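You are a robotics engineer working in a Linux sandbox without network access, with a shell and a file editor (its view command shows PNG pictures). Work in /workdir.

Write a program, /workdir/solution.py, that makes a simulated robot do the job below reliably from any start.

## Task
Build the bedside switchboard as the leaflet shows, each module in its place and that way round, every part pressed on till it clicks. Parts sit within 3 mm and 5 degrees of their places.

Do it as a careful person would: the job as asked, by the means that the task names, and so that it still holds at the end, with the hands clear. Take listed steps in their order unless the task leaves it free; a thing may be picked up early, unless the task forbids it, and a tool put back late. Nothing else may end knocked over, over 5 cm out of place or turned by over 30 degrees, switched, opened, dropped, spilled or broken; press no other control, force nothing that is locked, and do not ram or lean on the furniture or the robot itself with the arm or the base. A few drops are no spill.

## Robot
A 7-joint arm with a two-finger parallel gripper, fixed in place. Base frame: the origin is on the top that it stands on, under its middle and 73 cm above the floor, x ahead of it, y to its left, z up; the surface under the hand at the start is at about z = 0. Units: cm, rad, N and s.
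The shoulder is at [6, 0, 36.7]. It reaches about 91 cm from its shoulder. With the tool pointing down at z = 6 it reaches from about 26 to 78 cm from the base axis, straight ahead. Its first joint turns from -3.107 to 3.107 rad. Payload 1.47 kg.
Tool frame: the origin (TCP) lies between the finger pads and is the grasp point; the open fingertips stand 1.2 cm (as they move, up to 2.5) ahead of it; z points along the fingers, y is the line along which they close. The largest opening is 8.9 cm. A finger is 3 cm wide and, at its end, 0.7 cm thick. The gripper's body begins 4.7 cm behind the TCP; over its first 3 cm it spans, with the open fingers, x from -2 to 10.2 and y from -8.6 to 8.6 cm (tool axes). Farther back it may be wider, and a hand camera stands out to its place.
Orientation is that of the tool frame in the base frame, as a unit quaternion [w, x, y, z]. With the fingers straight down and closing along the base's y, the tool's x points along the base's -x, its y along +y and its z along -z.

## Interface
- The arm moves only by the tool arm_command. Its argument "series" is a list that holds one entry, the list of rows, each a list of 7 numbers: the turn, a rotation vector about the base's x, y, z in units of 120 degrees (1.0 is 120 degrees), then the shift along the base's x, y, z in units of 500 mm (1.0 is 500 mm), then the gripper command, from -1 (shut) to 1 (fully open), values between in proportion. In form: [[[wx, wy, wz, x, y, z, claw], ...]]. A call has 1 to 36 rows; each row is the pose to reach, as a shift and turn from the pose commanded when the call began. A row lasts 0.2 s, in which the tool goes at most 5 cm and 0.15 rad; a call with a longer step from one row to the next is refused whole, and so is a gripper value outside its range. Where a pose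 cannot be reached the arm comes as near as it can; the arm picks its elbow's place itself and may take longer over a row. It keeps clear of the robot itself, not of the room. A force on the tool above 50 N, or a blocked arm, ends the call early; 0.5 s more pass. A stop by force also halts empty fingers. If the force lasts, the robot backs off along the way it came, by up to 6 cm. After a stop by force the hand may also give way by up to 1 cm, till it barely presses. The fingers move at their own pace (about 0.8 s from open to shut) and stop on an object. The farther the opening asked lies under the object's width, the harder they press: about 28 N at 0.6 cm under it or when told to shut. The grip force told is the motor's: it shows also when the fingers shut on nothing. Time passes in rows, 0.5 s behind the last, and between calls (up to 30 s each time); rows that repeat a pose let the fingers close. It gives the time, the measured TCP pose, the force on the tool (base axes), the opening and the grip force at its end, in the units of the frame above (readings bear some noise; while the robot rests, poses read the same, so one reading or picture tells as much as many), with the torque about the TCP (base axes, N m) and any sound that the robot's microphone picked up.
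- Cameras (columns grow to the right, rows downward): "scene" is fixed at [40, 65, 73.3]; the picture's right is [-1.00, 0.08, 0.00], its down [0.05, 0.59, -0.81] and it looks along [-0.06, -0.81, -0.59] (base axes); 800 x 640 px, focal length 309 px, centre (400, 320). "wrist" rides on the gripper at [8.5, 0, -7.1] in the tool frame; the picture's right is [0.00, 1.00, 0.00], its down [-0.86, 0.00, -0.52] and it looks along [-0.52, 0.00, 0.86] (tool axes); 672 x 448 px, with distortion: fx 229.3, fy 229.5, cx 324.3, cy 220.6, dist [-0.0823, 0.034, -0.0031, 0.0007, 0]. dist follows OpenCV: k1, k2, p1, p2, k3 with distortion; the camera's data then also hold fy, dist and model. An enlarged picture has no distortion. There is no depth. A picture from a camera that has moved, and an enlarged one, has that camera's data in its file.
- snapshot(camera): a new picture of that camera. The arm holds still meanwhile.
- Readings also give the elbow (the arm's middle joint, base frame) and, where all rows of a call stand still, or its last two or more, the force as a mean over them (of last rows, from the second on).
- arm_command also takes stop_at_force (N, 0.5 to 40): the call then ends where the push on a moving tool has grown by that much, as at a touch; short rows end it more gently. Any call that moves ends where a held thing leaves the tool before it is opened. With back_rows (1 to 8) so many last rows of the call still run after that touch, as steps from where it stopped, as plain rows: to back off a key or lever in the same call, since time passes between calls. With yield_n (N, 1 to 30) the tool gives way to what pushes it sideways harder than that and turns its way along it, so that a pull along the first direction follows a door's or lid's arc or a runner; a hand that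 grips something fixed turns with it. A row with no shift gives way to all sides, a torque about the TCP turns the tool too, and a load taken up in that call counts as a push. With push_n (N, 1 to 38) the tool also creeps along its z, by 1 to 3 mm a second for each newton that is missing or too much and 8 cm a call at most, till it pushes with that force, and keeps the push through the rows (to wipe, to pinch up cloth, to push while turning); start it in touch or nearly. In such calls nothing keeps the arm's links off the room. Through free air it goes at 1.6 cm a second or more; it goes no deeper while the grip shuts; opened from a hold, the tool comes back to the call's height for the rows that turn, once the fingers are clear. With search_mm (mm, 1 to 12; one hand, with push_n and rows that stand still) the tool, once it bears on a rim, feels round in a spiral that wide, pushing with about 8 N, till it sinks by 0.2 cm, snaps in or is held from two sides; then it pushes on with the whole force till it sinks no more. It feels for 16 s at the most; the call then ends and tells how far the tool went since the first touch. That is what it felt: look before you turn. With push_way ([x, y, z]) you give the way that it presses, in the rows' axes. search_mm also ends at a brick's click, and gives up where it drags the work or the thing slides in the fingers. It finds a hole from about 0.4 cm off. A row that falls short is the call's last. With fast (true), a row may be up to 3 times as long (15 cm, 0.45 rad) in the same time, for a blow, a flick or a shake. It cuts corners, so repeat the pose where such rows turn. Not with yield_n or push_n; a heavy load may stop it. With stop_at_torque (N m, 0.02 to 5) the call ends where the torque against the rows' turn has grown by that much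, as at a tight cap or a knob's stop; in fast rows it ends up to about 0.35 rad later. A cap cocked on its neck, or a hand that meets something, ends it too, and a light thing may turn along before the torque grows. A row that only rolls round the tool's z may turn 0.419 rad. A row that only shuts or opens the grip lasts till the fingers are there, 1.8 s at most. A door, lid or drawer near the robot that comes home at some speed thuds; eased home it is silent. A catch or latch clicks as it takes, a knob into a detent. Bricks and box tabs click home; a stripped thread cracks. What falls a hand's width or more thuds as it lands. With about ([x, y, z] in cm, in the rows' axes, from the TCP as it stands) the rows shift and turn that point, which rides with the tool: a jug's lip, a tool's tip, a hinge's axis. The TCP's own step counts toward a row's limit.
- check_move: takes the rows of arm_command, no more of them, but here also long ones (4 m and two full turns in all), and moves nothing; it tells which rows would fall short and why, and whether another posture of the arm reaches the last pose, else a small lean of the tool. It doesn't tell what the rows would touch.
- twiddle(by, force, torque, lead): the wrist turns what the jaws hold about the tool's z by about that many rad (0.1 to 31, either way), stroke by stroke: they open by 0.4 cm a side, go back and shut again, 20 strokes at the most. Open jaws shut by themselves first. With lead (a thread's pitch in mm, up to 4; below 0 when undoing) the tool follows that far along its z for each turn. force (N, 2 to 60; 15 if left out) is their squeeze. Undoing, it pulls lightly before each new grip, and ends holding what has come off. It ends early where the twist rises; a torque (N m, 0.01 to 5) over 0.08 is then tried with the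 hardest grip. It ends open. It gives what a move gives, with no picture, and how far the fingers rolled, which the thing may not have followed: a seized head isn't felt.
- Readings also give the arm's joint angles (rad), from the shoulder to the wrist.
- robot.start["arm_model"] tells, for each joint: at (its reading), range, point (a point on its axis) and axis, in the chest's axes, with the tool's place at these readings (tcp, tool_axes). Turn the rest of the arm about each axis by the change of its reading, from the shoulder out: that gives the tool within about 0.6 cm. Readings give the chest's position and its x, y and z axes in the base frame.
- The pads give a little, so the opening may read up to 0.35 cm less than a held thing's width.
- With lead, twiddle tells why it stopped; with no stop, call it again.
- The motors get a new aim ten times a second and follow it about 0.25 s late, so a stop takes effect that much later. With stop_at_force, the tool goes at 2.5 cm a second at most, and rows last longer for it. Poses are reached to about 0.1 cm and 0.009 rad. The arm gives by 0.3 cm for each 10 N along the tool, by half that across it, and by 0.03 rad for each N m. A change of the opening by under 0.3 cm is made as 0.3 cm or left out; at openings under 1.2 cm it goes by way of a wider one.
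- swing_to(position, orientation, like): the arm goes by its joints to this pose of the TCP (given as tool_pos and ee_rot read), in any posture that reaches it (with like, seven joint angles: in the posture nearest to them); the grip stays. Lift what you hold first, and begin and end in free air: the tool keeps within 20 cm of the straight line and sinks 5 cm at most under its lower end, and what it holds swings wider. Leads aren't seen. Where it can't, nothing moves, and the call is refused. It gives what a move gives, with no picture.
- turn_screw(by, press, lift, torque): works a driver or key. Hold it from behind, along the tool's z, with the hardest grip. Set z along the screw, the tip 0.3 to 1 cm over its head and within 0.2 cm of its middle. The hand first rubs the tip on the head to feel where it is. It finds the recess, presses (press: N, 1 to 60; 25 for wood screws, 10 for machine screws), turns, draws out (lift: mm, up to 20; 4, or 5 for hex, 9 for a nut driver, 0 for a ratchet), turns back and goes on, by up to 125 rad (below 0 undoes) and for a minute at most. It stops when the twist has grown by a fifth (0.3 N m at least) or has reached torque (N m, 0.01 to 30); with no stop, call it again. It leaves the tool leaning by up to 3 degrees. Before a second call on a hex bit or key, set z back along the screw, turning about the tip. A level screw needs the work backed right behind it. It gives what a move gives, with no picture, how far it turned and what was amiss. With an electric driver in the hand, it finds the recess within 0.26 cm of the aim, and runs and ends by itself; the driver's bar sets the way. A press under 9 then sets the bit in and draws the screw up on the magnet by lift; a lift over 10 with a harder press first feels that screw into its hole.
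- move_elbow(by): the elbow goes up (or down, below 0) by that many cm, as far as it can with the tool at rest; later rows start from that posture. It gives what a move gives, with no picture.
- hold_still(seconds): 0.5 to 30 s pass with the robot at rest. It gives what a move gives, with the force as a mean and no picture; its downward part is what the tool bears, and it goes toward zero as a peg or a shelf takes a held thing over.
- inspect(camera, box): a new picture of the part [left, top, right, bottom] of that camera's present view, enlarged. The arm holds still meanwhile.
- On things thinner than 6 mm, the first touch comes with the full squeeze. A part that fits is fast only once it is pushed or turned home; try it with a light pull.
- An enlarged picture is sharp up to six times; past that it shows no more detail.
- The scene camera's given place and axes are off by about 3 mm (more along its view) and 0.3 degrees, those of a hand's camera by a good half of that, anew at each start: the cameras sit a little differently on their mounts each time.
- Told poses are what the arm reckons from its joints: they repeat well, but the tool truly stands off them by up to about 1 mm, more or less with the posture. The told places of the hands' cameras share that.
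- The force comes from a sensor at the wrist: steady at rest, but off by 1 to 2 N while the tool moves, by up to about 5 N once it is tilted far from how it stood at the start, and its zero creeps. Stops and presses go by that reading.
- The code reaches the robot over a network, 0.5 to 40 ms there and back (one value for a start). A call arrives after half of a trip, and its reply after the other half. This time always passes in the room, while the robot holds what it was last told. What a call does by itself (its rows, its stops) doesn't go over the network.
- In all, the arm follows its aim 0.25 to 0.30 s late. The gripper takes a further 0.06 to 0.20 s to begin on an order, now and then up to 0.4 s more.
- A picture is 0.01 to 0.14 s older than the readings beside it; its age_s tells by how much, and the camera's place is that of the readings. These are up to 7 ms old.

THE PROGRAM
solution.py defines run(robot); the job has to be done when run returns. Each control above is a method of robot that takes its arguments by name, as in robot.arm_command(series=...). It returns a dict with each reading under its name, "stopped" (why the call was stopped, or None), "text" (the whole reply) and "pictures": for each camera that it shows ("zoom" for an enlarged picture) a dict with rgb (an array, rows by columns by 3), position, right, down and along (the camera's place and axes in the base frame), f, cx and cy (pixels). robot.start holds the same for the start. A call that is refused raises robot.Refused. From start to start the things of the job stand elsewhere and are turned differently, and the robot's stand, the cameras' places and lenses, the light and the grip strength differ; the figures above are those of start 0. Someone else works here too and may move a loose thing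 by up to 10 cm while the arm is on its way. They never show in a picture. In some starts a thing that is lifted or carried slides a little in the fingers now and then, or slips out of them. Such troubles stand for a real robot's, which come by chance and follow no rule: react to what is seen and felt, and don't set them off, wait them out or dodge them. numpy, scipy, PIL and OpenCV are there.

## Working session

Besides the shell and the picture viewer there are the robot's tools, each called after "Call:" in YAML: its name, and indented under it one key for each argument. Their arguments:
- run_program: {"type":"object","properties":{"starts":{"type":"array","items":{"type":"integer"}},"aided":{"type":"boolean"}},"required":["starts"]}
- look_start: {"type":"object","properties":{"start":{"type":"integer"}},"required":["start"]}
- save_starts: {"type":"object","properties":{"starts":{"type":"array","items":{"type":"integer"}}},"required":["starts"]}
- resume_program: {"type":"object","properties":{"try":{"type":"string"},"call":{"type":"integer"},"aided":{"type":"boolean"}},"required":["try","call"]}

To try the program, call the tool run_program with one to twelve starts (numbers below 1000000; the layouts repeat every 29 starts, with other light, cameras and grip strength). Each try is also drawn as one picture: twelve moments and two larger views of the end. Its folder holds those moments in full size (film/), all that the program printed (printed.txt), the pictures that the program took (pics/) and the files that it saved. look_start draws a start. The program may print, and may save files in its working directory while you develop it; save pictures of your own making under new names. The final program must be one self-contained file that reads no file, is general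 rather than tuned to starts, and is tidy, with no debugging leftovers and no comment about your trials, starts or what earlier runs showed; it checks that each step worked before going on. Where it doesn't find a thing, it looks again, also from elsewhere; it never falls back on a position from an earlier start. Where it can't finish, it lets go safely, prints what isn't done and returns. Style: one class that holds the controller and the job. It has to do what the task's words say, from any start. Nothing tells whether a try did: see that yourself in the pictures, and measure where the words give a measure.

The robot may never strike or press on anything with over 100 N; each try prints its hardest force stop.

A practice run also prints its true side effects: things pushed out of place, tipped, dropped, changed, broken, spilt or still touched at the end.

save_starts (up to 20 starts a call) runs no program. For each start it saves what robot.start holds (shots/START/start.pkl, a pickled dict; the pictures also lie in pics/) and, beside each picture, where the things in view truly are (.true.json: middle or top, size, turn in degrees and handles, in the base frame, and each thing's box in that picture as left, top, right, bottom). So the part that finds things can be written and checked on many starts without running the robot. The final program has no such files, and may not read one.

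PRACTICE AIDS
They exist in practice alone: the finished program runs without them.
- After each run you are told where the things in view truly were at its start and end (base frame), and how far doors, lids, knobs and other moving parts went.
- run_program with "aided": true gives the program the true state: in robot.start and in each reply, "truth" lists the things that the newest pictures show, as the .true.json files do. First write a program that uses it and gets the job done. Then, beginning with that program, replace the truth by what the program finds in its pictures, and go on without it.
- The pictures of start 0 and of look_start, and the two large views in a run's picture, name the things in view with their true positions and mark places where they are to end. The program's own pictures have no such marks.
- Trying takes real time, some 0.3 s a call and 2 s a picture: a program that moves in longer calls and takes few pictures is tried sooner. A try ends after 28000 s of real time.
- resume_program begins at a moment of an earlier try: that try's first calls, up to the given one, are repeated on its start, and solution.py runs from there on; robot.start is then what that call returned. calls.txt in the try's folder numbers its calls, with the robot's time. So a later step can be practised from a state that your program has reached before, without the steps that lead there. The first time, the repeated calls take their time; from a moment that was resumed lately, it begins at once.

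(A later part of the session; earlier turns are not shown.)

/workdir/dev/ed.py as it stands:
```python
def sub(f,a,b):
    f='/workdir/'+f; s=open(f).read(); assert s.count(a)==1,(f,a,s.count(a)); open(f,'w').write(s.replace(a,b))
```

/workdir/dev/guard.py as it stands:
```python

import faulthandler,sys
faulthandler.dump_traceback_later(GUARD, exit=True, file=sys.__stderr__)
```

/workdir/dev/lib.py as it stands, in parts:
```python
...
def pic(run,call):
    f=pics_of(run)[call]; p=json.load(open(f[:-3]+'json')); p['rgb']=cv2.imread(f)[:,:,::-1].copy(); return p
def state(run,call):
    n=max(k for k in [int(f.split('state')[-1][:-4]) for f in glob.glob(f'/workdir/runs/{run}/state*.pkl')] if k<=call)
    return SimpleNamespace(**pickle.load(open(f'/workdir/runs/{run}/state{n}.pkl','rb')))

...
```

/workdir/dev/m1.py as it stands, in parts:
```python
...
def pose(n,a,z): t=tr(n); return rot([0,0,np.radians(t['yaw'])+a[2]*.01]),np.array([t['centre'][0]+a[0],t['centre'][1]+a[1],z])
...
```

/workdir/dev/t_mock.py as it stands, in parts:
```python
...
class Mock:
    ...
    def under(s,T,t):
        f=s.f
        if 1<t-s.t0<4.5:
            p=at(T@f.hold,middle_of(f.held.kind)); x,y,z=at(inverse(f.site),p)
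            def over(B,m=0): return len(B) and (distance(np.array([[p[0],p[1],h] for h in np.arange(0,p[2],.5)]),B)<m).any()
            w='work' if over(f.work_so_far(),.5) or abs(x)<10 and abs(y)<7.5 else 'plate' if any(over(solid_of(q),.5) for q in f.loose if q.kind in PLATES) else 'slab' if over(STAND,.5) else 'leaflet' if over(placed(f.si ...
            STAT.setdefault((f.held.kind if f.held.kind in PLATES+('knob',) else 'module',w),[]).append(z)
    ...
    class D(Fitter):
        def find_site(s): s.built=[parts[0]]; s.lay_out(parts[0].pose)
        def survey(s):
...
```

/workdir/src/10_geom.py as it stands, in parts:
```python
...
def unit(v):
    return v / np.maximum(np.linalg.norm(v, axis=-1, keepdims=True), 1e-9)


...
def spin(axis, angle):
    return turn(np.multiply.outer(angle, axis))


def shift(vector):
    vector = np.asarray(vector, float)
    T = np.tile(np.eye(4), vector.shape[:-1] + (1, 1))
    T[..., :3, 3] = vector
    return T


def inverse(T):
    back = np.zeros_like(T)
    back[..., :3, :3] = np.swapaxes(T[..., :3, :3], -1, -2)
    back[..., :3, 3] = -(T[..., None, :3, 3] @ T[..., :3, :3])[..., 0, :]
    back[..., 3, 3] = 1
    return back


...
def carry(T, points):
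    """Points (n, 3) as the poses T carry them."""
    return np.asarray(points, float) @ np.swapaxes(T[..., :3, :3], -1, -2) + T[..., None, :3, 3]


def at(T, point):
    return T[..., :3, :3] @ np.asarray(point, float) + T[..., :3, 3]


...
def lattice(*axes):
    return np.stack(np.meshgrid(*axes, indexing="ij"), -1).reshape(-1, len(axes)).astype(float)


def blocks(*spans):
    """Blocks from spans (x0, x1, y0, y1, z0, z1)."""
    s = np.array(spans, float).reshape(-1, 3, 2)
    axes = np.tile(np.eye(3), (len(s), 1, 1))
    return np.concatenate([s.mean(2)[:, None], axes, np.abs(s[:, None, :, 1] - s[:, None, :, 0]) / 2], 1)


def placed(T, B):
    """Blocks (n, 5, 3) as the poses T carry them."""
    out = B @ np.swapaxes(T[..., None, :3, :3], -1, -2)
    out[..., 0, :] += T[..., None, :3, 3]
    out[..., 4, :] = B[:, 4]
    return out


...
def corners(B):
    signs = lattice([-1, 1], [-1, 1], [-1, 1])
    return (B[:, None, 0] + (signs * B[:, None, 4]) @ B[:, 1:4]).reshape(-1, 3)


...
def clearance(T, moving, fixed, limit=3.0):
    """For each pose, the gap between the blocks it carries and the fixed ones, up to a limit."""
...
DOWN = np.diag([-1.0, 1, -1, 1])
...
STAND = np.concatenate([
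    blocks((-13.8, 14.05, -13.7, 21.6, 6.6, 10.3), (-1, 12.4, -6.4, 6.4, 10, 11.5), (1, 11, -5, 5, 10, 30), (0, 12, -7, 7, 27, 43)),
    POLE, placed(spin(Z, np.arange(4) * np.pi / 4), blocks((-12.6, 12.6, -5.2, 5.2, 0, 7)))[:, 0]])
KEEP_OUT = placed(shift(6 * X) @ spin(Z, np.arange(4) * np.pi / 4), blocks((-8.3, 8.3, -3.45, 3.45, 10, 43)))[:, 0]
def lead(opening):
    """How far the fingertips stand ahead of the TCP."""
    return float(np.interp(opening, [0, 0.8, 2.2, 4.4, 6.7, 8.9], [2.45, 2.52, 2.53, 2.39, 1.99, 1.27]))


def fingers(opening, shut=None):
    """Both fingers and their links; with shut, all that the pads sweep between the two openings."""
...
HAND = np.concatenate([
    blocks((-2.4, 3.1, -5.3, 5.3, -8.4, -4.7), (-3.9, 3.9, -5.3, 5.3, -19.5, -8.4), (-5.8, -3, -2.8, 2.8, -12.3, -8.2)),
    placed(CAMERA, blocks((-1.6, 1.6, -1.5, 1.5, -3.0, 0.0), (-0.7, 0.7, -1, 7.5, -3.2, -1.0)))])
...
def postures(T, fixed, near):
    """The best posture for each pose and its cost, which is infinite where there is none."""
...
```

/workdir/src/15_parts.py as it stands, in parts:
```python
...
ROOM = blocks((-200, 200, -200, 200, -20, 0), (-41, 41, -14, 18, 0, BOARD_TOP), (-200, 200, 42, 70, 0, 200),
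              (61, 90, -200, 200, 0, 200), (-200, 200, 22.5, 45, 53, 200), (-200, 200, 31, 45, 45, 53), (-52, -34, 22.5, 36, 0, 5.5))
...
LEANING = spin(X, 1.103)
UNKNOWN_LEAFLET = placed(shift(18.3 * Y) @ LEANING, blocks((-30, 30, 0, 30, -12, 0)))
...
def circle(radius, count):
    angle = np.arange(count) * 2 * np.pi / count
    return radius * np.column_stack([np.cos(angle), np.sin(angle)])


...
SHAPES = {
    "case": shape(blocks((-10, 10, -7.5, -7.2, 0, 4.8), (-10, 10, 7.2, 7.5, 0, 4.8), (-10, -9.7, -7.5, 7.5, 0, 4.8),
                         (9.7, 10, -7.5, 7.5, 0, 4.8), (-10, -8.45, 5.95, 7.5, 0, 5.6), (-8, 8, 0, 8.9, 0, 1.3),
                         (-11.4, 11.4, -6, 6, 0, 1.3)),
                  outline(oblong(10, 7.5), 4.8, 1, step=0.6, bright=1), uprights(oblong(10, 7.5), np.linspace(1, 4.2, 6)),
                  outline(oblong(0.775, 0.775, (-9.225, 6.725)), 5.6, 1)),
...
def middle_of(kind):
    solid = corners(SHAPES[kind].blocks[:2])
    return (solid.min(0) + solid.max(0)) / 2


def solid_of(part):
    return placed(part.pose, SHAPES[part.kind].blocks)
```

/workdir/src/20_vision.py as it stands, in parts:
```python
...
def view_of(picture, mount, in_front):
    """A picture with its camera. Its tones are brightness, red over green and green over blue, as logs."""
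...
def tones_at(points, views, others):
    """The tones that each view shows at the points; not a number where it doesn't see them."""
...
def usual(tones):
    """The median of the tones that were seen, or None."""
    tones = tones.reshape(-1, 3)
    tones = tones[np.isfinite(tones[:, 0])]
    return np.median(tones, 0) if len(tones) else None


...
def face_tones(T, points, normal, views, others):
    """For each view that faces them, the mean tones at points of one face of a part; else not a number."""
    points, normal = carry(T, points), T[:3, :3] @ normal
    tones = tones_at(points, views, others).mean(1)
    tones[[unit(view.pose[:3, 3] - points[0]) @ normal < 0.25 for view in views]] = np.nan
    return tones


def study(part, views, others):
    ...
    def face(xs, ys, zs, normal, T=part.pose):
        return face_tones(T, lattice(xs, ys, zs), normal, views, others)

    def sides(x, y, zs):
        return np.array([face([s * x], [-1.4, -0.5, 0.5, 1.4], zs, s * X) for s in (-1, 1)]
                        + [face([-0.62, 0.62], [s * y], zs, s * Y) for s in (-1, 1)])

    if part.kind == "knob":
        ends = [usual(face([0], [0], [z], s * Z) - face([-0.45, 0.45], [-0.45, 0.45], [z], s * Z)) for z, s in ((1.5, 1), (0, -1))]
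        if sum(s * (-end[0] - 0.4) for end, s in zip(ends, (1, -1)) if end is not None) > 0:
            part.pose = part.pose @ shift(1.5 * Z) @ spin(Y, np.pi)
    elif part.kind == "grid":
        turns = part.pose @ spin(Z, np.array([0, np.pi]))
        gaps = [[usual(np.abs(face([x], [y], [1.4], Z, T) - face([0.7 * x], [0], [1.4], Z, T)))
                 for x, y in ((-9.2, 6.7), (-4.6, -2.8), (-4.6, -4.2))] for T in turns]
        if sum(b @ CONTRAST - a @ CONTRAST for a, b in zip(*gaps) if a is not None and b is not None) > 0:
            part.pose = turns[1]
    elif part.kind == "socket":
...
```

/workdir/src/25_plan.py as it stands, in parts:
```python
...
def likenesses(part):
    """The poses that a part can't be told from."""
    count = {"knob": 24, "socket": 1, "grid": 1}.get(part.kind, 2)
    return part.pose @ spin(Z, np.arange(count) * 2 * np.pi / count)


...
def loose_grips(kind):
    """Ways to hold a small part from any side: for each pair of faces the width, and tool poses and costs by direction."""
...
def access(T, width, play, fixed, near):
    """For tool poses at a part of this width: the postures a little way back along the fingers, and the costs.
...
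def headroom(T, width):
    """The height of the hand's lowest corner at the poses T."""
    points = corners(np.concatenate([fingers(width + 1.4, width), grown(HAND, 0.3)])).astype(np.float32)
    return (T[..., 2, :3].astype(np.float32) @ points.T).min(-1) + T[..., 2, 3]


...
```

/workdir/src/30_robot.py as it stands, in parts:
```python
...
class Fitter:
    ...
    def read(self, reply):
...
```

View /tmp/a.jpg

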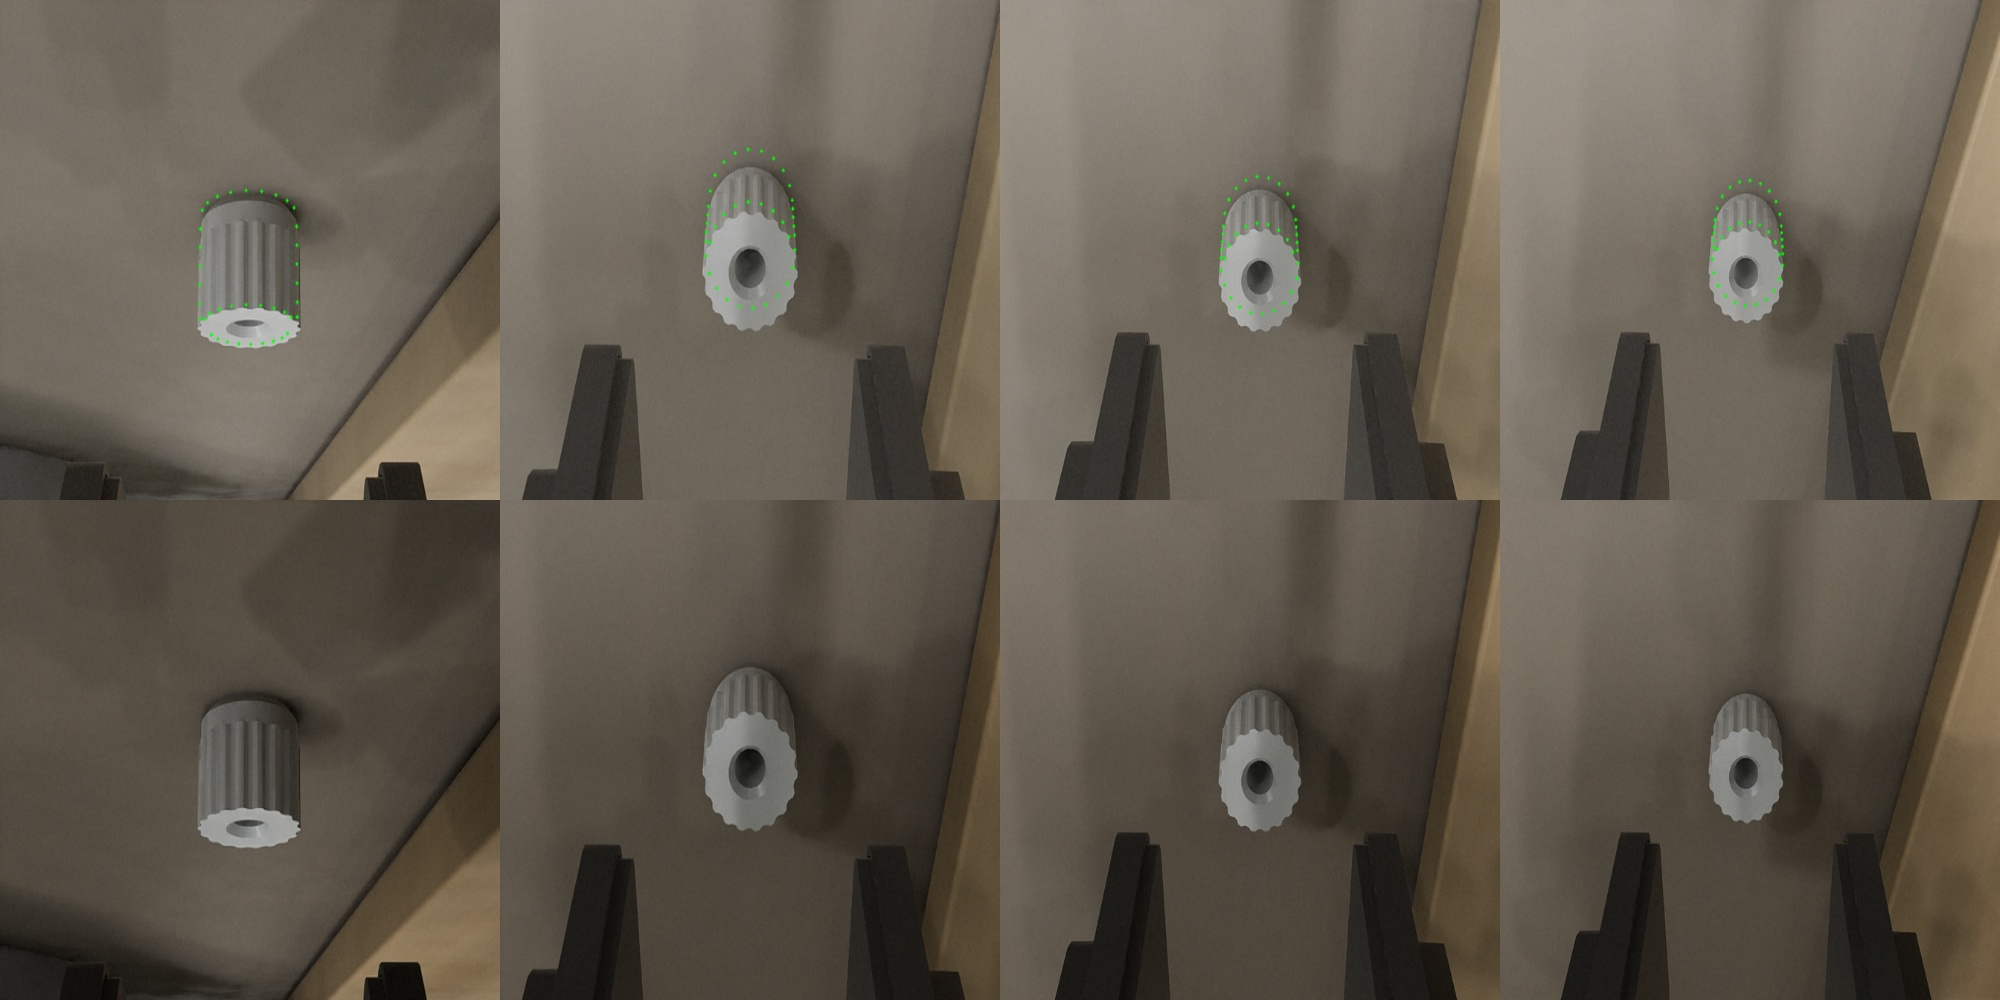

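```bash
cd /workdir/dev; cat > t_hole.py <<'EOF'
from lib import *
import re
rows=[]
for f in sorted(glob.glob('/workdir/runs/0[12][0-9]_*/log.txt')):
    run=f.split('/')[-2]
    if int(run[:3])<17: continue
    L=open(f).read().split('\n')
    for a,b in zip(L,L[1:]):
        m=re.match(r'\s+confirm knob \[(.*?)\] up (\S+) m (\S+).*tilt (\d+)/(\d+)',b)
        if m and ' photo pick' in a and abs(float(m[2]))>.95 and float(m[3])>.6:
            c=int(a.split()[0]); S=state(run,c); P=np.array(m[1].split(),float)
            try: q=pic(run,c)
            except Exception: continue
            v=view_of(q,S.mount,blocks()); T=S.site@shift(P+0.75*Z)
            cos=unit(v.pose[:3,3]-T[:3,3])[2]
            inner=tones_at(carry(T,lattice([-.22,0,.22],[-.22,0,.22],[0])),[v],blocks())[0,:,0]
            ring=tones_at(carry(T,np.column_stack([circle(.62,8),np.zeros(8)])),[v],blocks())[0,:,0]
            rows.append((int(m[5])>90,cos,inner[4]-ring.mean(),inner.min()-np.median(ring),run,c))
for r in sorted(rows): print(r[0],*np.round(r[1:4],2),r[4],r[5])
EOF
python3 t_hole.py
```

```text
False 0.38 -0.0 -0.01 017_start8 443
False 0.42 nan nan 021_start2 900
False 0.49 0.25 0.03 022_start38 542
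False 0.49 nan nan 021_start9 1008
False 0.51 nan nan 021_start9 832
False 0.59 nan nan 021_start9 1040
False 0.62 -0.0 -0.01 019_start9 470
False 0.66 nan nan 021_start9 1029
False 0.84 -0.04 -0.15 022_start12 691
False 0.84 0.06 -0.04 017_start8 455
False 0.84 -0.01 -0.15 017_start7 559
False 0.84 -0.01 -0.05 022_start10 595
False 0.84 -0.04 -0.06 019_start1 461
False 0.84 0.0 0.0 017_start8 425
False 0.85 0.03 -0.08 022_start10 577
False 0.85 -0.01 -0.02 022_start2 529
False 0.85 -0.01 -0.03 017_start7 593
False 0.85 -0.17 -0.05 022_start2 548
False 0.85 0.01 -0.06 022_start1 467
False 0.85 0.07 -0.18 017_start4 574
False 0.85 0.07 -0.05 019_start1 478
False 0.85 -0.03 -0.05 019_start1 441
False 0.85 -0.07 -0.11 022_start12 521
False 0.86 -0.03 -0.07 021_start3 759
False 0.92 0.04 -0.04 017_start7 578
False 0.98 0.06 0.01 017_start3 437
False 0.98 0.04 0.0 021_start3 702
True 0.25 -0.15 -0.83 022_start12 572
True 0.26 -0.16 -0.85 022_start12 640
True 0.26 -0.1 -0.84 022_start12 667
True 0.26 -0.12 -0.86 022_start12 610
True 0.26 -0.12 -0.8 022_start12 567
True 0.26 -0.12 -0.9 022_start12 622
True 0.26 -0.12 -0.83 022_start12 618
True 0.26 -0.1 -0.81 022_start12 591
True 0.26 -0.15 -0.82 022_start12 540
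True 0.26 -0.13 -0.9 022_start12 614
```

```bash
cd /workdir/dev; python3 - <<'EOF'
from ed import sub
sub('src/20_vision.py','''    """For each view that faces them, the mean tones at points of one face of a part; else not a number."""
    points, normal = carry(T, points), T[:3, :3] @ normal
    tones = tones_at(points, views, others).mean(1)''','''    """For each view that faces them, the tones at points of one face of a part; else not a number."""
    points, normal = carry(T, points), T[:3, :3] @ normal
    tones = tones_at(points, views, others)''')
sub('src/20_vision.py','''        return face_tones(T, lattice(xs, ys, zs), normal, views, others)
''','''        return face_tones(T, lattice(xs, ys, zs), normal, views, others).mean(1)

    def hole(z, normal):
        points = np.concatenate([np.column_stack([circle(0.62, 8), np.full(8, z)]), lattice(*[[-0.22, 0, 0.22]] * 2, [z])])
        tones = face_tones(part.pose, points, normal, views, others)
        return usual(np.median(tones[:, :8], 1) - tones[:, 8:].min(1))
''')
sub('src/20_vision.py','''        ends = [usual(face([0], [0], [z], s * Z) - face([-0.45, 0.45], [-0.45, 0.45], [z], s * Z)) for z, s in ((1.5, 1), (0, -1))]
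        if sum(s * (-end[0] - 0.4) for end, s in zip(ends, (1, -1)) if end is not None) > 0:''','''        if sum(s * (end[0] - 0.42) for end, s in ((hole(1.5, Z), 1), (hole(0, -Z), -1)) if end is not None) > 0:''')
sub('dev/t_mock.py',"placed(f.site,ROOM[-1:])","placed(f.site,f.leaflet)")
sub('dev/t_mock.py',"s.built=[parts[0]]; s.lay_out","s.built=[parts[0]]; s.leaflet=placed(shift(19.5*Y)@LEANING,SHAPES['leaflet'].blocks); s.lay_out")
EOF
grep -vE "photo|travel<look|travel<view" ../runs/022_start38/log.txt | awk '/== step 0/{f=1} f' | grep -E "==|!!|rake|stock|REFUSED" | cut -c1-180; grep -B6 -A3 "what seemed" ../runs/022_start38/log.txt | cut -c1-180;  grep -E "stock" ../runs/022_start38/log.txt | head -13
```

```text
== step 0 grid call 40 cpu 38
45 95.8 grip<rake<rearrange  [ 0.01 -0.01 20.96] w 0.0 F [ 0.1  0.2 -0.1]   
46 100.3 <genexpr><travel<rake  [-20.4  -11.96   8.03] w 0.0 F [ 0.   0.5 -0.3]   
47 102.9 approach<rake<rearrange {'stop_at_force': 6} [-21.59 -14.8    4.  ] w 0.0 F [ 0.1  0.3 -0.4]   
48 104.7 rake<rearrange<<genexpr> {'stop_at_force': 8} [-20.09 -14.79   4.09] w 0.0 F [-0.2  0.5 -0.1]   STOP stopped in row 6: the force on the tool changed by as much as was aske
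49 106.1 withdraw<rake<rearrange  [-18.89 -12.01   8.16] w 0.0 F [-0.1  0.5 -0.4]   
   stock knob [-18.39 -15.13   0.9 ] up -0.00 m 0.67
58 144.7 <genexpr><travel<rake  [-8.48 -3.13 16.44] w 0.0 F [-0.1  0.5 -0.1]   
59 146.0 <genexpr><travel<rake  [-19.65 -11.87   8.05] w 0.0 F [-0.3  0.3 -0.2]   
60 148.5 approach<rake<rearrange {'stop_at_force': 6} [-20.82 -14.73   3.98] w 0.0 F [-0.2  0.  -0.2]   
61 150.4 rake<rearrange<<genexpr> {'stop_at_force': 8} [-19.38 -14.72   4.16] w 0.0 F [-1.5  1.   3.3]   STOP stopped in row 6: the force on the tool changed by as much as was aske
62 151.7 withdraw<rake<rearrange  [-18.15 -11.91   8.11] w 0.0 F [-0.5  0.2 -0.2]   
   stock knob [-18.06 -14.89   0.9 ] up 0.00 m 0.65
71 190.9 <genexpr><travel<rake  [-8.41 -8.88 16.27] w 0.0 F [ 0.   0.1 -0.6]   
72 192.2 <genexpr><travel<rake  [-17.49 -14.07   7.59] w 0.0 F [-0.1  0.5 -0.2]   
73 194.8 approach<rake<rearrange {'stop_at_force': 6} [-20.27 -15.26   3.62] w 0.0 F [ 0.2  0.3 -0.2]   
74 196.7 rake<rearrange<<genexpr> {'stop_at_force': 8} [-18.85 -15.26   3.68] w 0.0 F [-0.3  0.3 -0.2]   STOP stopped in row 7: the force on the tool changed by as much as was aske
75 198.1 withdraw<rake<rearrange  [-16.04 -14.07   7.66] w 0.0 F [-0.3  0.2 -0.2]   
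   stock knob [-17.78 -14.81   0.9 ] up 0.00 m 0.60
84 231.2 <genexpr><travel<rake  [-5.4  -5.61 15.58] w 0.0 F [ 0.1  0.5 -0.2]   
85 232.6 <genexpr><travel<rake  [-17.2  -14.01   7.58] w 0.0 F [-0.2  0.  -0.4]   
86 235.2 approach<rake<rearrange {'stop_at_force': 6} [-20.03 -15.16   3.63] w 0.0 F [ 0.   0.2 -0.1]   
87 237.1 rake<rearrange<<genexpr> {'stop_at_force': 8} [-18.45 -15.15   3.7 ] w 0.0 F [ 0.   0.2 -0.2]   STOP stopped in row 7: the force on the tool changed by as much as was aske
88 238.5 withdraw<rake<rearrange  [-15.7  -13.94   7.71] w 0.0 F [-0.1  0.4 -0.5]   
   stock knob [-17.42 -14.98   0.99] up -0.01 m 0.71
== step 1 indicator call 116 cpu 159
== step 2 switch call 157 cpu 162
== step 3 switch call 175 cpu 162
!!  what seemed the switch is the blank
== step 3 switch call 204 cpu 163
== step 4 switch call 223 cpu 164
== step 5 dimmer call 263 cpu 166
== step 6 fan call 307 cpu 169
== step 7 socket call 325 cpu 170
== step 8 red call 343 cpu 170
== step 9 switch call 386 cpu 173
== step 10 charger call 427 cpu 175
== step 11 blank call 445 cpu 175
== step 12 cover call 463 cpu 176
== step 13 knob call 486 cpu 176
== step 14 knob call 507 cpu 177
!!  the knob can't be reached
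== step 14 knob call 510 cpu 193
   stock knob [-17.4  -15.03   0.9 ] up 0.00 m 0.77
521 975.6 grip<rake<rearrange  [-7.74 -7.29 16.96] w 0.0 F [ 0.4  0.1 -0.7]   
522 977.4 <genexpr><travel<rake  [-16.58 -14.25   8.02] w 0.0 F [ 0.7 -0.1 -0.4]   
523 980.0 approach<rake<rearrange {'stop_at_force': 6} [-19.3  -15.31   4.  ] w 0.0 F [ 0.6  0.1 -0.4]   
524 982.0 rake<rearrange<<genexpr> {'stop_at_force': 8} [-17.66 -15.36   4.04] w 0.0 F [ 0.4  0.2 -0.2]   STOP stopped in row 7: the force on the tool changed by as much as was ask
525 983.3 withdraw<rake<rearrange  [-14.79 -14.16   8.08] w 0.0 F [ 0.7  0.  -0.2]   
   stock knob [-17.1  -14.98   0.94] up 0.99 m 0.64
!!  the knob slipped out of the fingers
== step 14 knob call 547 cpu 222
   stock knob [-32.45   9.83   2.6 ] up -0.00 m 0.74
195 432.9 pick<do_step  [ 26.58 -22.21   4.87] w 4.48 F [0.1 0.1 0.2]   
196 434.2 withdraw<pick<do_step  [ 26.55 -22.16   9.34] w 4.48 F [-0.1  0.1 -0.5]   
197 435.6 <genexpr><travel<hover  [15.42 -5.22 19.03] w 4.48 F [ 0.3  0.  -0.2] dq 0.11  
198 437.1 <genexpr><travel<hover  [-0.64  3.47 15.52] w 4.48 F [ 0.2 -0.1 -0.3] dq 0.30  
199 photo check_hold<set_in [256, 214, 389, 319]
   hold blank [-0.03  0.09  0.07] [0. 0. 0.] err [  0.58 -14.82   8.83] tilt 0/0 yaw -45/-45.0
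!!  what seemed the switch is the blank
200 438.3 <genexpr><travel<put  [15.26 -4.87 19.31] w 4.48 F [ 0.7 -0.4 -0.5]   
201 440.2 <genexpr><travel<put  [ 26.49 -21.94   9.95] w 4.48 F [ 0.2 -0.2 -0.5]   
202 443.6 put<recover {'stop_at_force': 3} [ 26.71 -22.18   4.85] w 4.48 F [0.3 0.  0.1]   STOP stopped in row 11: the force on the tool changed by as much as was asked; the comman
   stock grid [-38.76  -2.78   2.33] up 1.00 m 0.86
   stock cover [27.   -2.52  2.5 ] up 1.00 m 0.93
   stock blank [-12.02  13.53   3.35] up 1.00 m 0.81
   stock switch [42.68 12.53  2.08] up 0.30 m 0.81
   stock charger [-24.04  13.56   3.35] up 1.00 m 0.81
   stock switch [-36.94  16.67   2.77] up 0.04 m 0.79
   stock dimmer [-14.14   6.64   2.77] up 0.04 m 0.78
   stock fan [-18.    13.55   3.35] up 1.00 m 0.77
   stock switch [-6.06 13.54  3.35] up 1.00 m 0.76
   stock switch [ 4.91 15.16  2.77] up 0.04 m 0.75
   stock red [33.12 20.66  1.95] up -1.00 m 0.73
   stock indicator [-42.04  10.73   2.46] up -0.33 m 0.73
   stock knob [  3.16 -13.32   2.45] up 1.00 m 0.79
```

```bash
cd /workdir/dev; cat > t_rake2.py <<'EOF'
from lib import *
import inspect
near=np.array([0,-.5,0,2.6,0,1,0.])
S=state('022_start38',45); room=placed(S.site,np.concatenate([ROOM,UNKNOWN_LEAFLET]))
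p=min([p for p in S.loose if p.kind=='knob'],key=lambda p:np.linalg.norm(p.pose[:2,3]))
fixed=np.concatenate([room]+[solid_of(o) for o in S.loose+S.built if o is not p])
solid, middle = solid_of(p), at(p.pose, middle_of(p.kind)); R=S.site[:3,:3]
print(at(inverse(S.site),middle),R.T@p.pose[:3,2])
about, lean, roll, height, aside = lattice(np.arange(16) * np.pi / 8, [0, 0.25, 0.45, 0.65, 0.85, 1.05], np.arange(12) * np.pi / 6,[0.3, 0.7, 1.1], [-0.9, 0, 0.9]).T
facing, tips = spin(Z, about) @ spin(Y, lean) @ DOWN @ spin(Z, roll - about), fingers(0)[[0, 1, 5, 6]]
rise = corners(solid)[:, 2].min() + height - carry(facing, corners(tips))[..., 2].min(1)
over = shift((middle - lead(0) * facing[:, :3, 2]) * [1, 1, 0] + rise[:, None] * Z) @ facing
way=R[:,0]
T, behind = shift(aside[:, None] * np.cross(Z, way)) @ over, np.arange(6, -0.1, -0.3)[:, None] * way
gaps = np.array([clearance(shift(-step) @ T, tips, solid, 0.5) for step in behind])
T, meets = shift(-behind[np.argmax(gaps[1:] < 0.3, 0)]) @ T, gaps.min(0) < -0.5
q, cost = access(T[meets], 0, 0, np.concatenate([fixed, solid]), near)
for i,c in zip(np.flatnonzero(meets),cost):
    if np.isfinite(c): print('z',R.T@T[i,:3,2],'x',R.T@T[i,:3,0],height[i],aside[i],round(c,1),gaps.min(0)[i].round(1))
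# limiting pairs for grips
width,G,price=loose_grips('knob')[0]
T=(likenesses(p)[:12,None]@G[np.isfinite(price)]).reshape(-1,4,4); T=T[(T[:,2,2]<-0.3)&(headroom(T,width)>0.1)]
mv=np.concatenate([fingers(width+0.8,width),HAND])
a=clearance(T,mv,STAND); b=clearance(T,mv,fixed); k=clearance(T,mv,KEEP_OUT); c=postures(T,fixed,near)[1]
for i in np.argsort(-np.minimum(np.minimum(a,b),k)-10*np.isfinite(c))[:8]: print(R.T@T[i,:3,2],R.T@T[i,:3,0],a[i].round(2),b[i].round(2),k[i].round(2),c[i].round(1))
EOF
python3 t_rake2.py
```

```text
[-19.13 -15.23   0.9 ] [ 0.02 -1.   -0.  ]
z [-0.31 -0.31 -0.9 ] x [ 0.64  0.64 -0.43] 0.3 -0.9 2.2 -1.4
z [-0.31 -0.31 -0.9 ] x [ 0.64  0.64 -0.43] 0.7 -0.9 2.4 -1.1
z [-0.31 -0.31 -0.9 ] x [ 0.64  0.64 -0.43] 1.1 -0.9 2.2 -0.7
z [-0.43 -0.43 -0.8 ] x [-0.56 -0.56  0.61] 0.7 -0.9 3.2 -1.1
z [-0.43 -0.43 -0.8 ] x [-0.56 -0.56  0.61] 1.1 -0.9 3.0 -0.7
z [-0.43 -0.43 -0.8 ] x [-0.84 -0.13  0.52] 1.1 -0.9 1.7 -0.7
z [-0.43 -0.43 -0.8 ] x [ 0.13  0.84 -0.52] 1.1 -0.9 1.0 -0.7
z [-0.53 -0.53 -0.66] x [-0.47 -0.47  0.75] 1.1 -0.9 3.0 -0.7
z [-0.53 -0.53 -0.66] x [-0.76 -0.05  0.65] 0.7 -0.9 1.7 -1.1
z [-0.53 -0.53 -0.66] x [-0.76 -0.05  0.65] 1.1 -0.9 1.4 -0.7
z [-0.53 -0.53 -0.66] x [-0.38  0.85 -0.38] 1.1 -0.9 1.1 -0.7
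z [-0.53 -0.53 -0.66] x [ 0.38 -0.85  0.38] 1.1 -0.9 1.4 -0.7
z [-0.53 -0.53 -0.66] x [-0.05 -0.76  0.65] 0.7 -0.9 1.7 -1.1
z [-0.53 -0.53 -0.66] x [-0.05 -0.76  0.65] 1.1 -0.9 1.4 -0.7
z [-0.23 -0.56 -0.8 ] x [-0.8  -0.35  0.48] 1.1 -0.9 1.5 -0.7
z [-0.23 -0.56 -0.8 ] x [ 0.42  0.68 -0.6 ] 1.1 -0.9 0.8 -0.7
z [-0.29 -0.69 -0.66] x [-0.37 -0.55  0.74] 1.1 -0.9 2.8 -0.7
z [-0.29 -0.69 -0.66] x [-0.76 -0.25  0.6 ] 1.1 -0.9 1.4 -0.7
z [-0.33 -0.8  -0.5 ] x [ 0.18 -0.57  0.8 ] 1.1 -0.9 2.3 -0.7
z [-0.33 -0.8  -0.5 ] x [-0.31 -0.41  0.86] 1.1 -0.9 3.4 -0.7
z [ 0.   -0.75 -0.66] x [-0.71 -0.47  0.53] 1.1 -0.9 1.4 -0.7
z [ 0.   -0.75 -0.66] x [ 0.71  0.47 -0.53] 1.1 -0.9 0.9 -0.7
z [-0.56 -0.23 -0.8 ] x [ 0.35  0.8  -0.48] 0.3 -0.9 1.7 -1.4
z [-0.69 -0.29 -0.66] x [-0.71  0.12  0.69] 1.1 0.0 2.0 -0.7
z [-0.69 -0.29 -0.66] x [-0.12  0.95 -0.29] 1.1 -0.9 1.1 -0.7
z [-0.69 -0.29 -0.66] x [-0.55 -0.37  0.74] 0.7 -0.9 2.6 -1.0
z [-0.69 -0.29 -0.66] x [-0.55 -0.37  0.74] 1.1 -0.9 2.6 -0.6
[ 0.02 -0.87 -0.5 ] [ 0.01 -0.5   0.87] 0.43 -0.12 3.0 2.4
[ 0.02 -0.87 -0.5 ] [ 0.01 -0.5   0.87] 0.55 -0.12 3.0 2.4
[ 0.02 -0.87 -0.5 ] [ 0.01 -0.5   0.87] 0.56 -0.12 3.0 2.4
[ 0.02 -0.87 -0.5 ] [ 0.01 -0.5   0.87] 0.56 -0.12 3.0 2.4
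[ 0.02 -0.79 -0.61] [ 0.01 -0.61  0.79] -0.16 0.07 3.0 2.5
[ 0.02 -0.79 -0.61] [ 0.01 -0.61  0.79] -0.16 0.07 3.0 2.4
[ 0.02 -0.79 -0.61] [ 0.01 -0.61  0.79] -0.16 0.07 3.0 2.4
[ 0.02 -0.79 -0.61] [ 0.01 -0.61  0.79] -0.16 0.07 3.0 2.5
```

```bash
cd /workdir; ls; wc -l src/*.py; cat dev/build.sh; ls dev; ls runs | tail -20
```

```text
dev
pics
runs
shots
solution.py
src
start0
summ.py
  343 src/10_geom.py
  102 src/15_parts.py
  519 src/20_vision.py
  225 src/25_plan.py
  643 src/30_robot.py
 1832 total
#!/bin/bash
# build.sh [guard_seconds tail.py ...] : concatenates src/*.py (and, for practice, a wall-clock guard and tails) into solution.py
cd /workdir; cat src/[0-9]*.py > solution.py
if [ $# -gt 0 ]; then sed "s/GUARD/$1/" dev/guard.py >> solution.py; shift; [ $# -gt 0 ] && cat "$@" >> solution.py; fi
python3 -c "import ast;ast.parse(open('solution.py').read())"; wc -l solution.py; grep -n "^\s*while " solution.py
base0.py
big.pkl
build.sh
collect_tail.py
drop_tail.py
ed.py
exp_head.py
exp_lib.py
guard.py
kin0.py
lib.py
log_tail.py
look0.py
m1.py
m2.py
m3.py
meas.py
mont.py
small.pkl
t.py
t2.py
t_big.py
t_cover.py
t_far.py
t_hold.py
t_hold2.py
t_hold3.py
t_hole.py
t_id.py
t_ik.py
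t_k.py
t_keep.py
t_keep2.py
t_knob2.py
t_knob3.py
t_knob4.py
t_knob5.py
t_knob6.py
t_leaf.py
t_leaf2.py
t_mock.py
t_nw.py
t_plan.py
t_rake2.py
t_slot.py
t_small.py
t_work.py
v1.py
v2.py
v3.py
v4.py
v5.py
world.pkl
x_keep.py
x_press.py
x_swing.py
018_start2
018_start5
018_start9
019_start1
019_start2
019_start5
019_start9
020_start9
021_start11
021_start2
021_start3
021_start9
022_start0
022_start1
022_start10
022_start12
022_start2
022_start38
022_start5
022_start6
```

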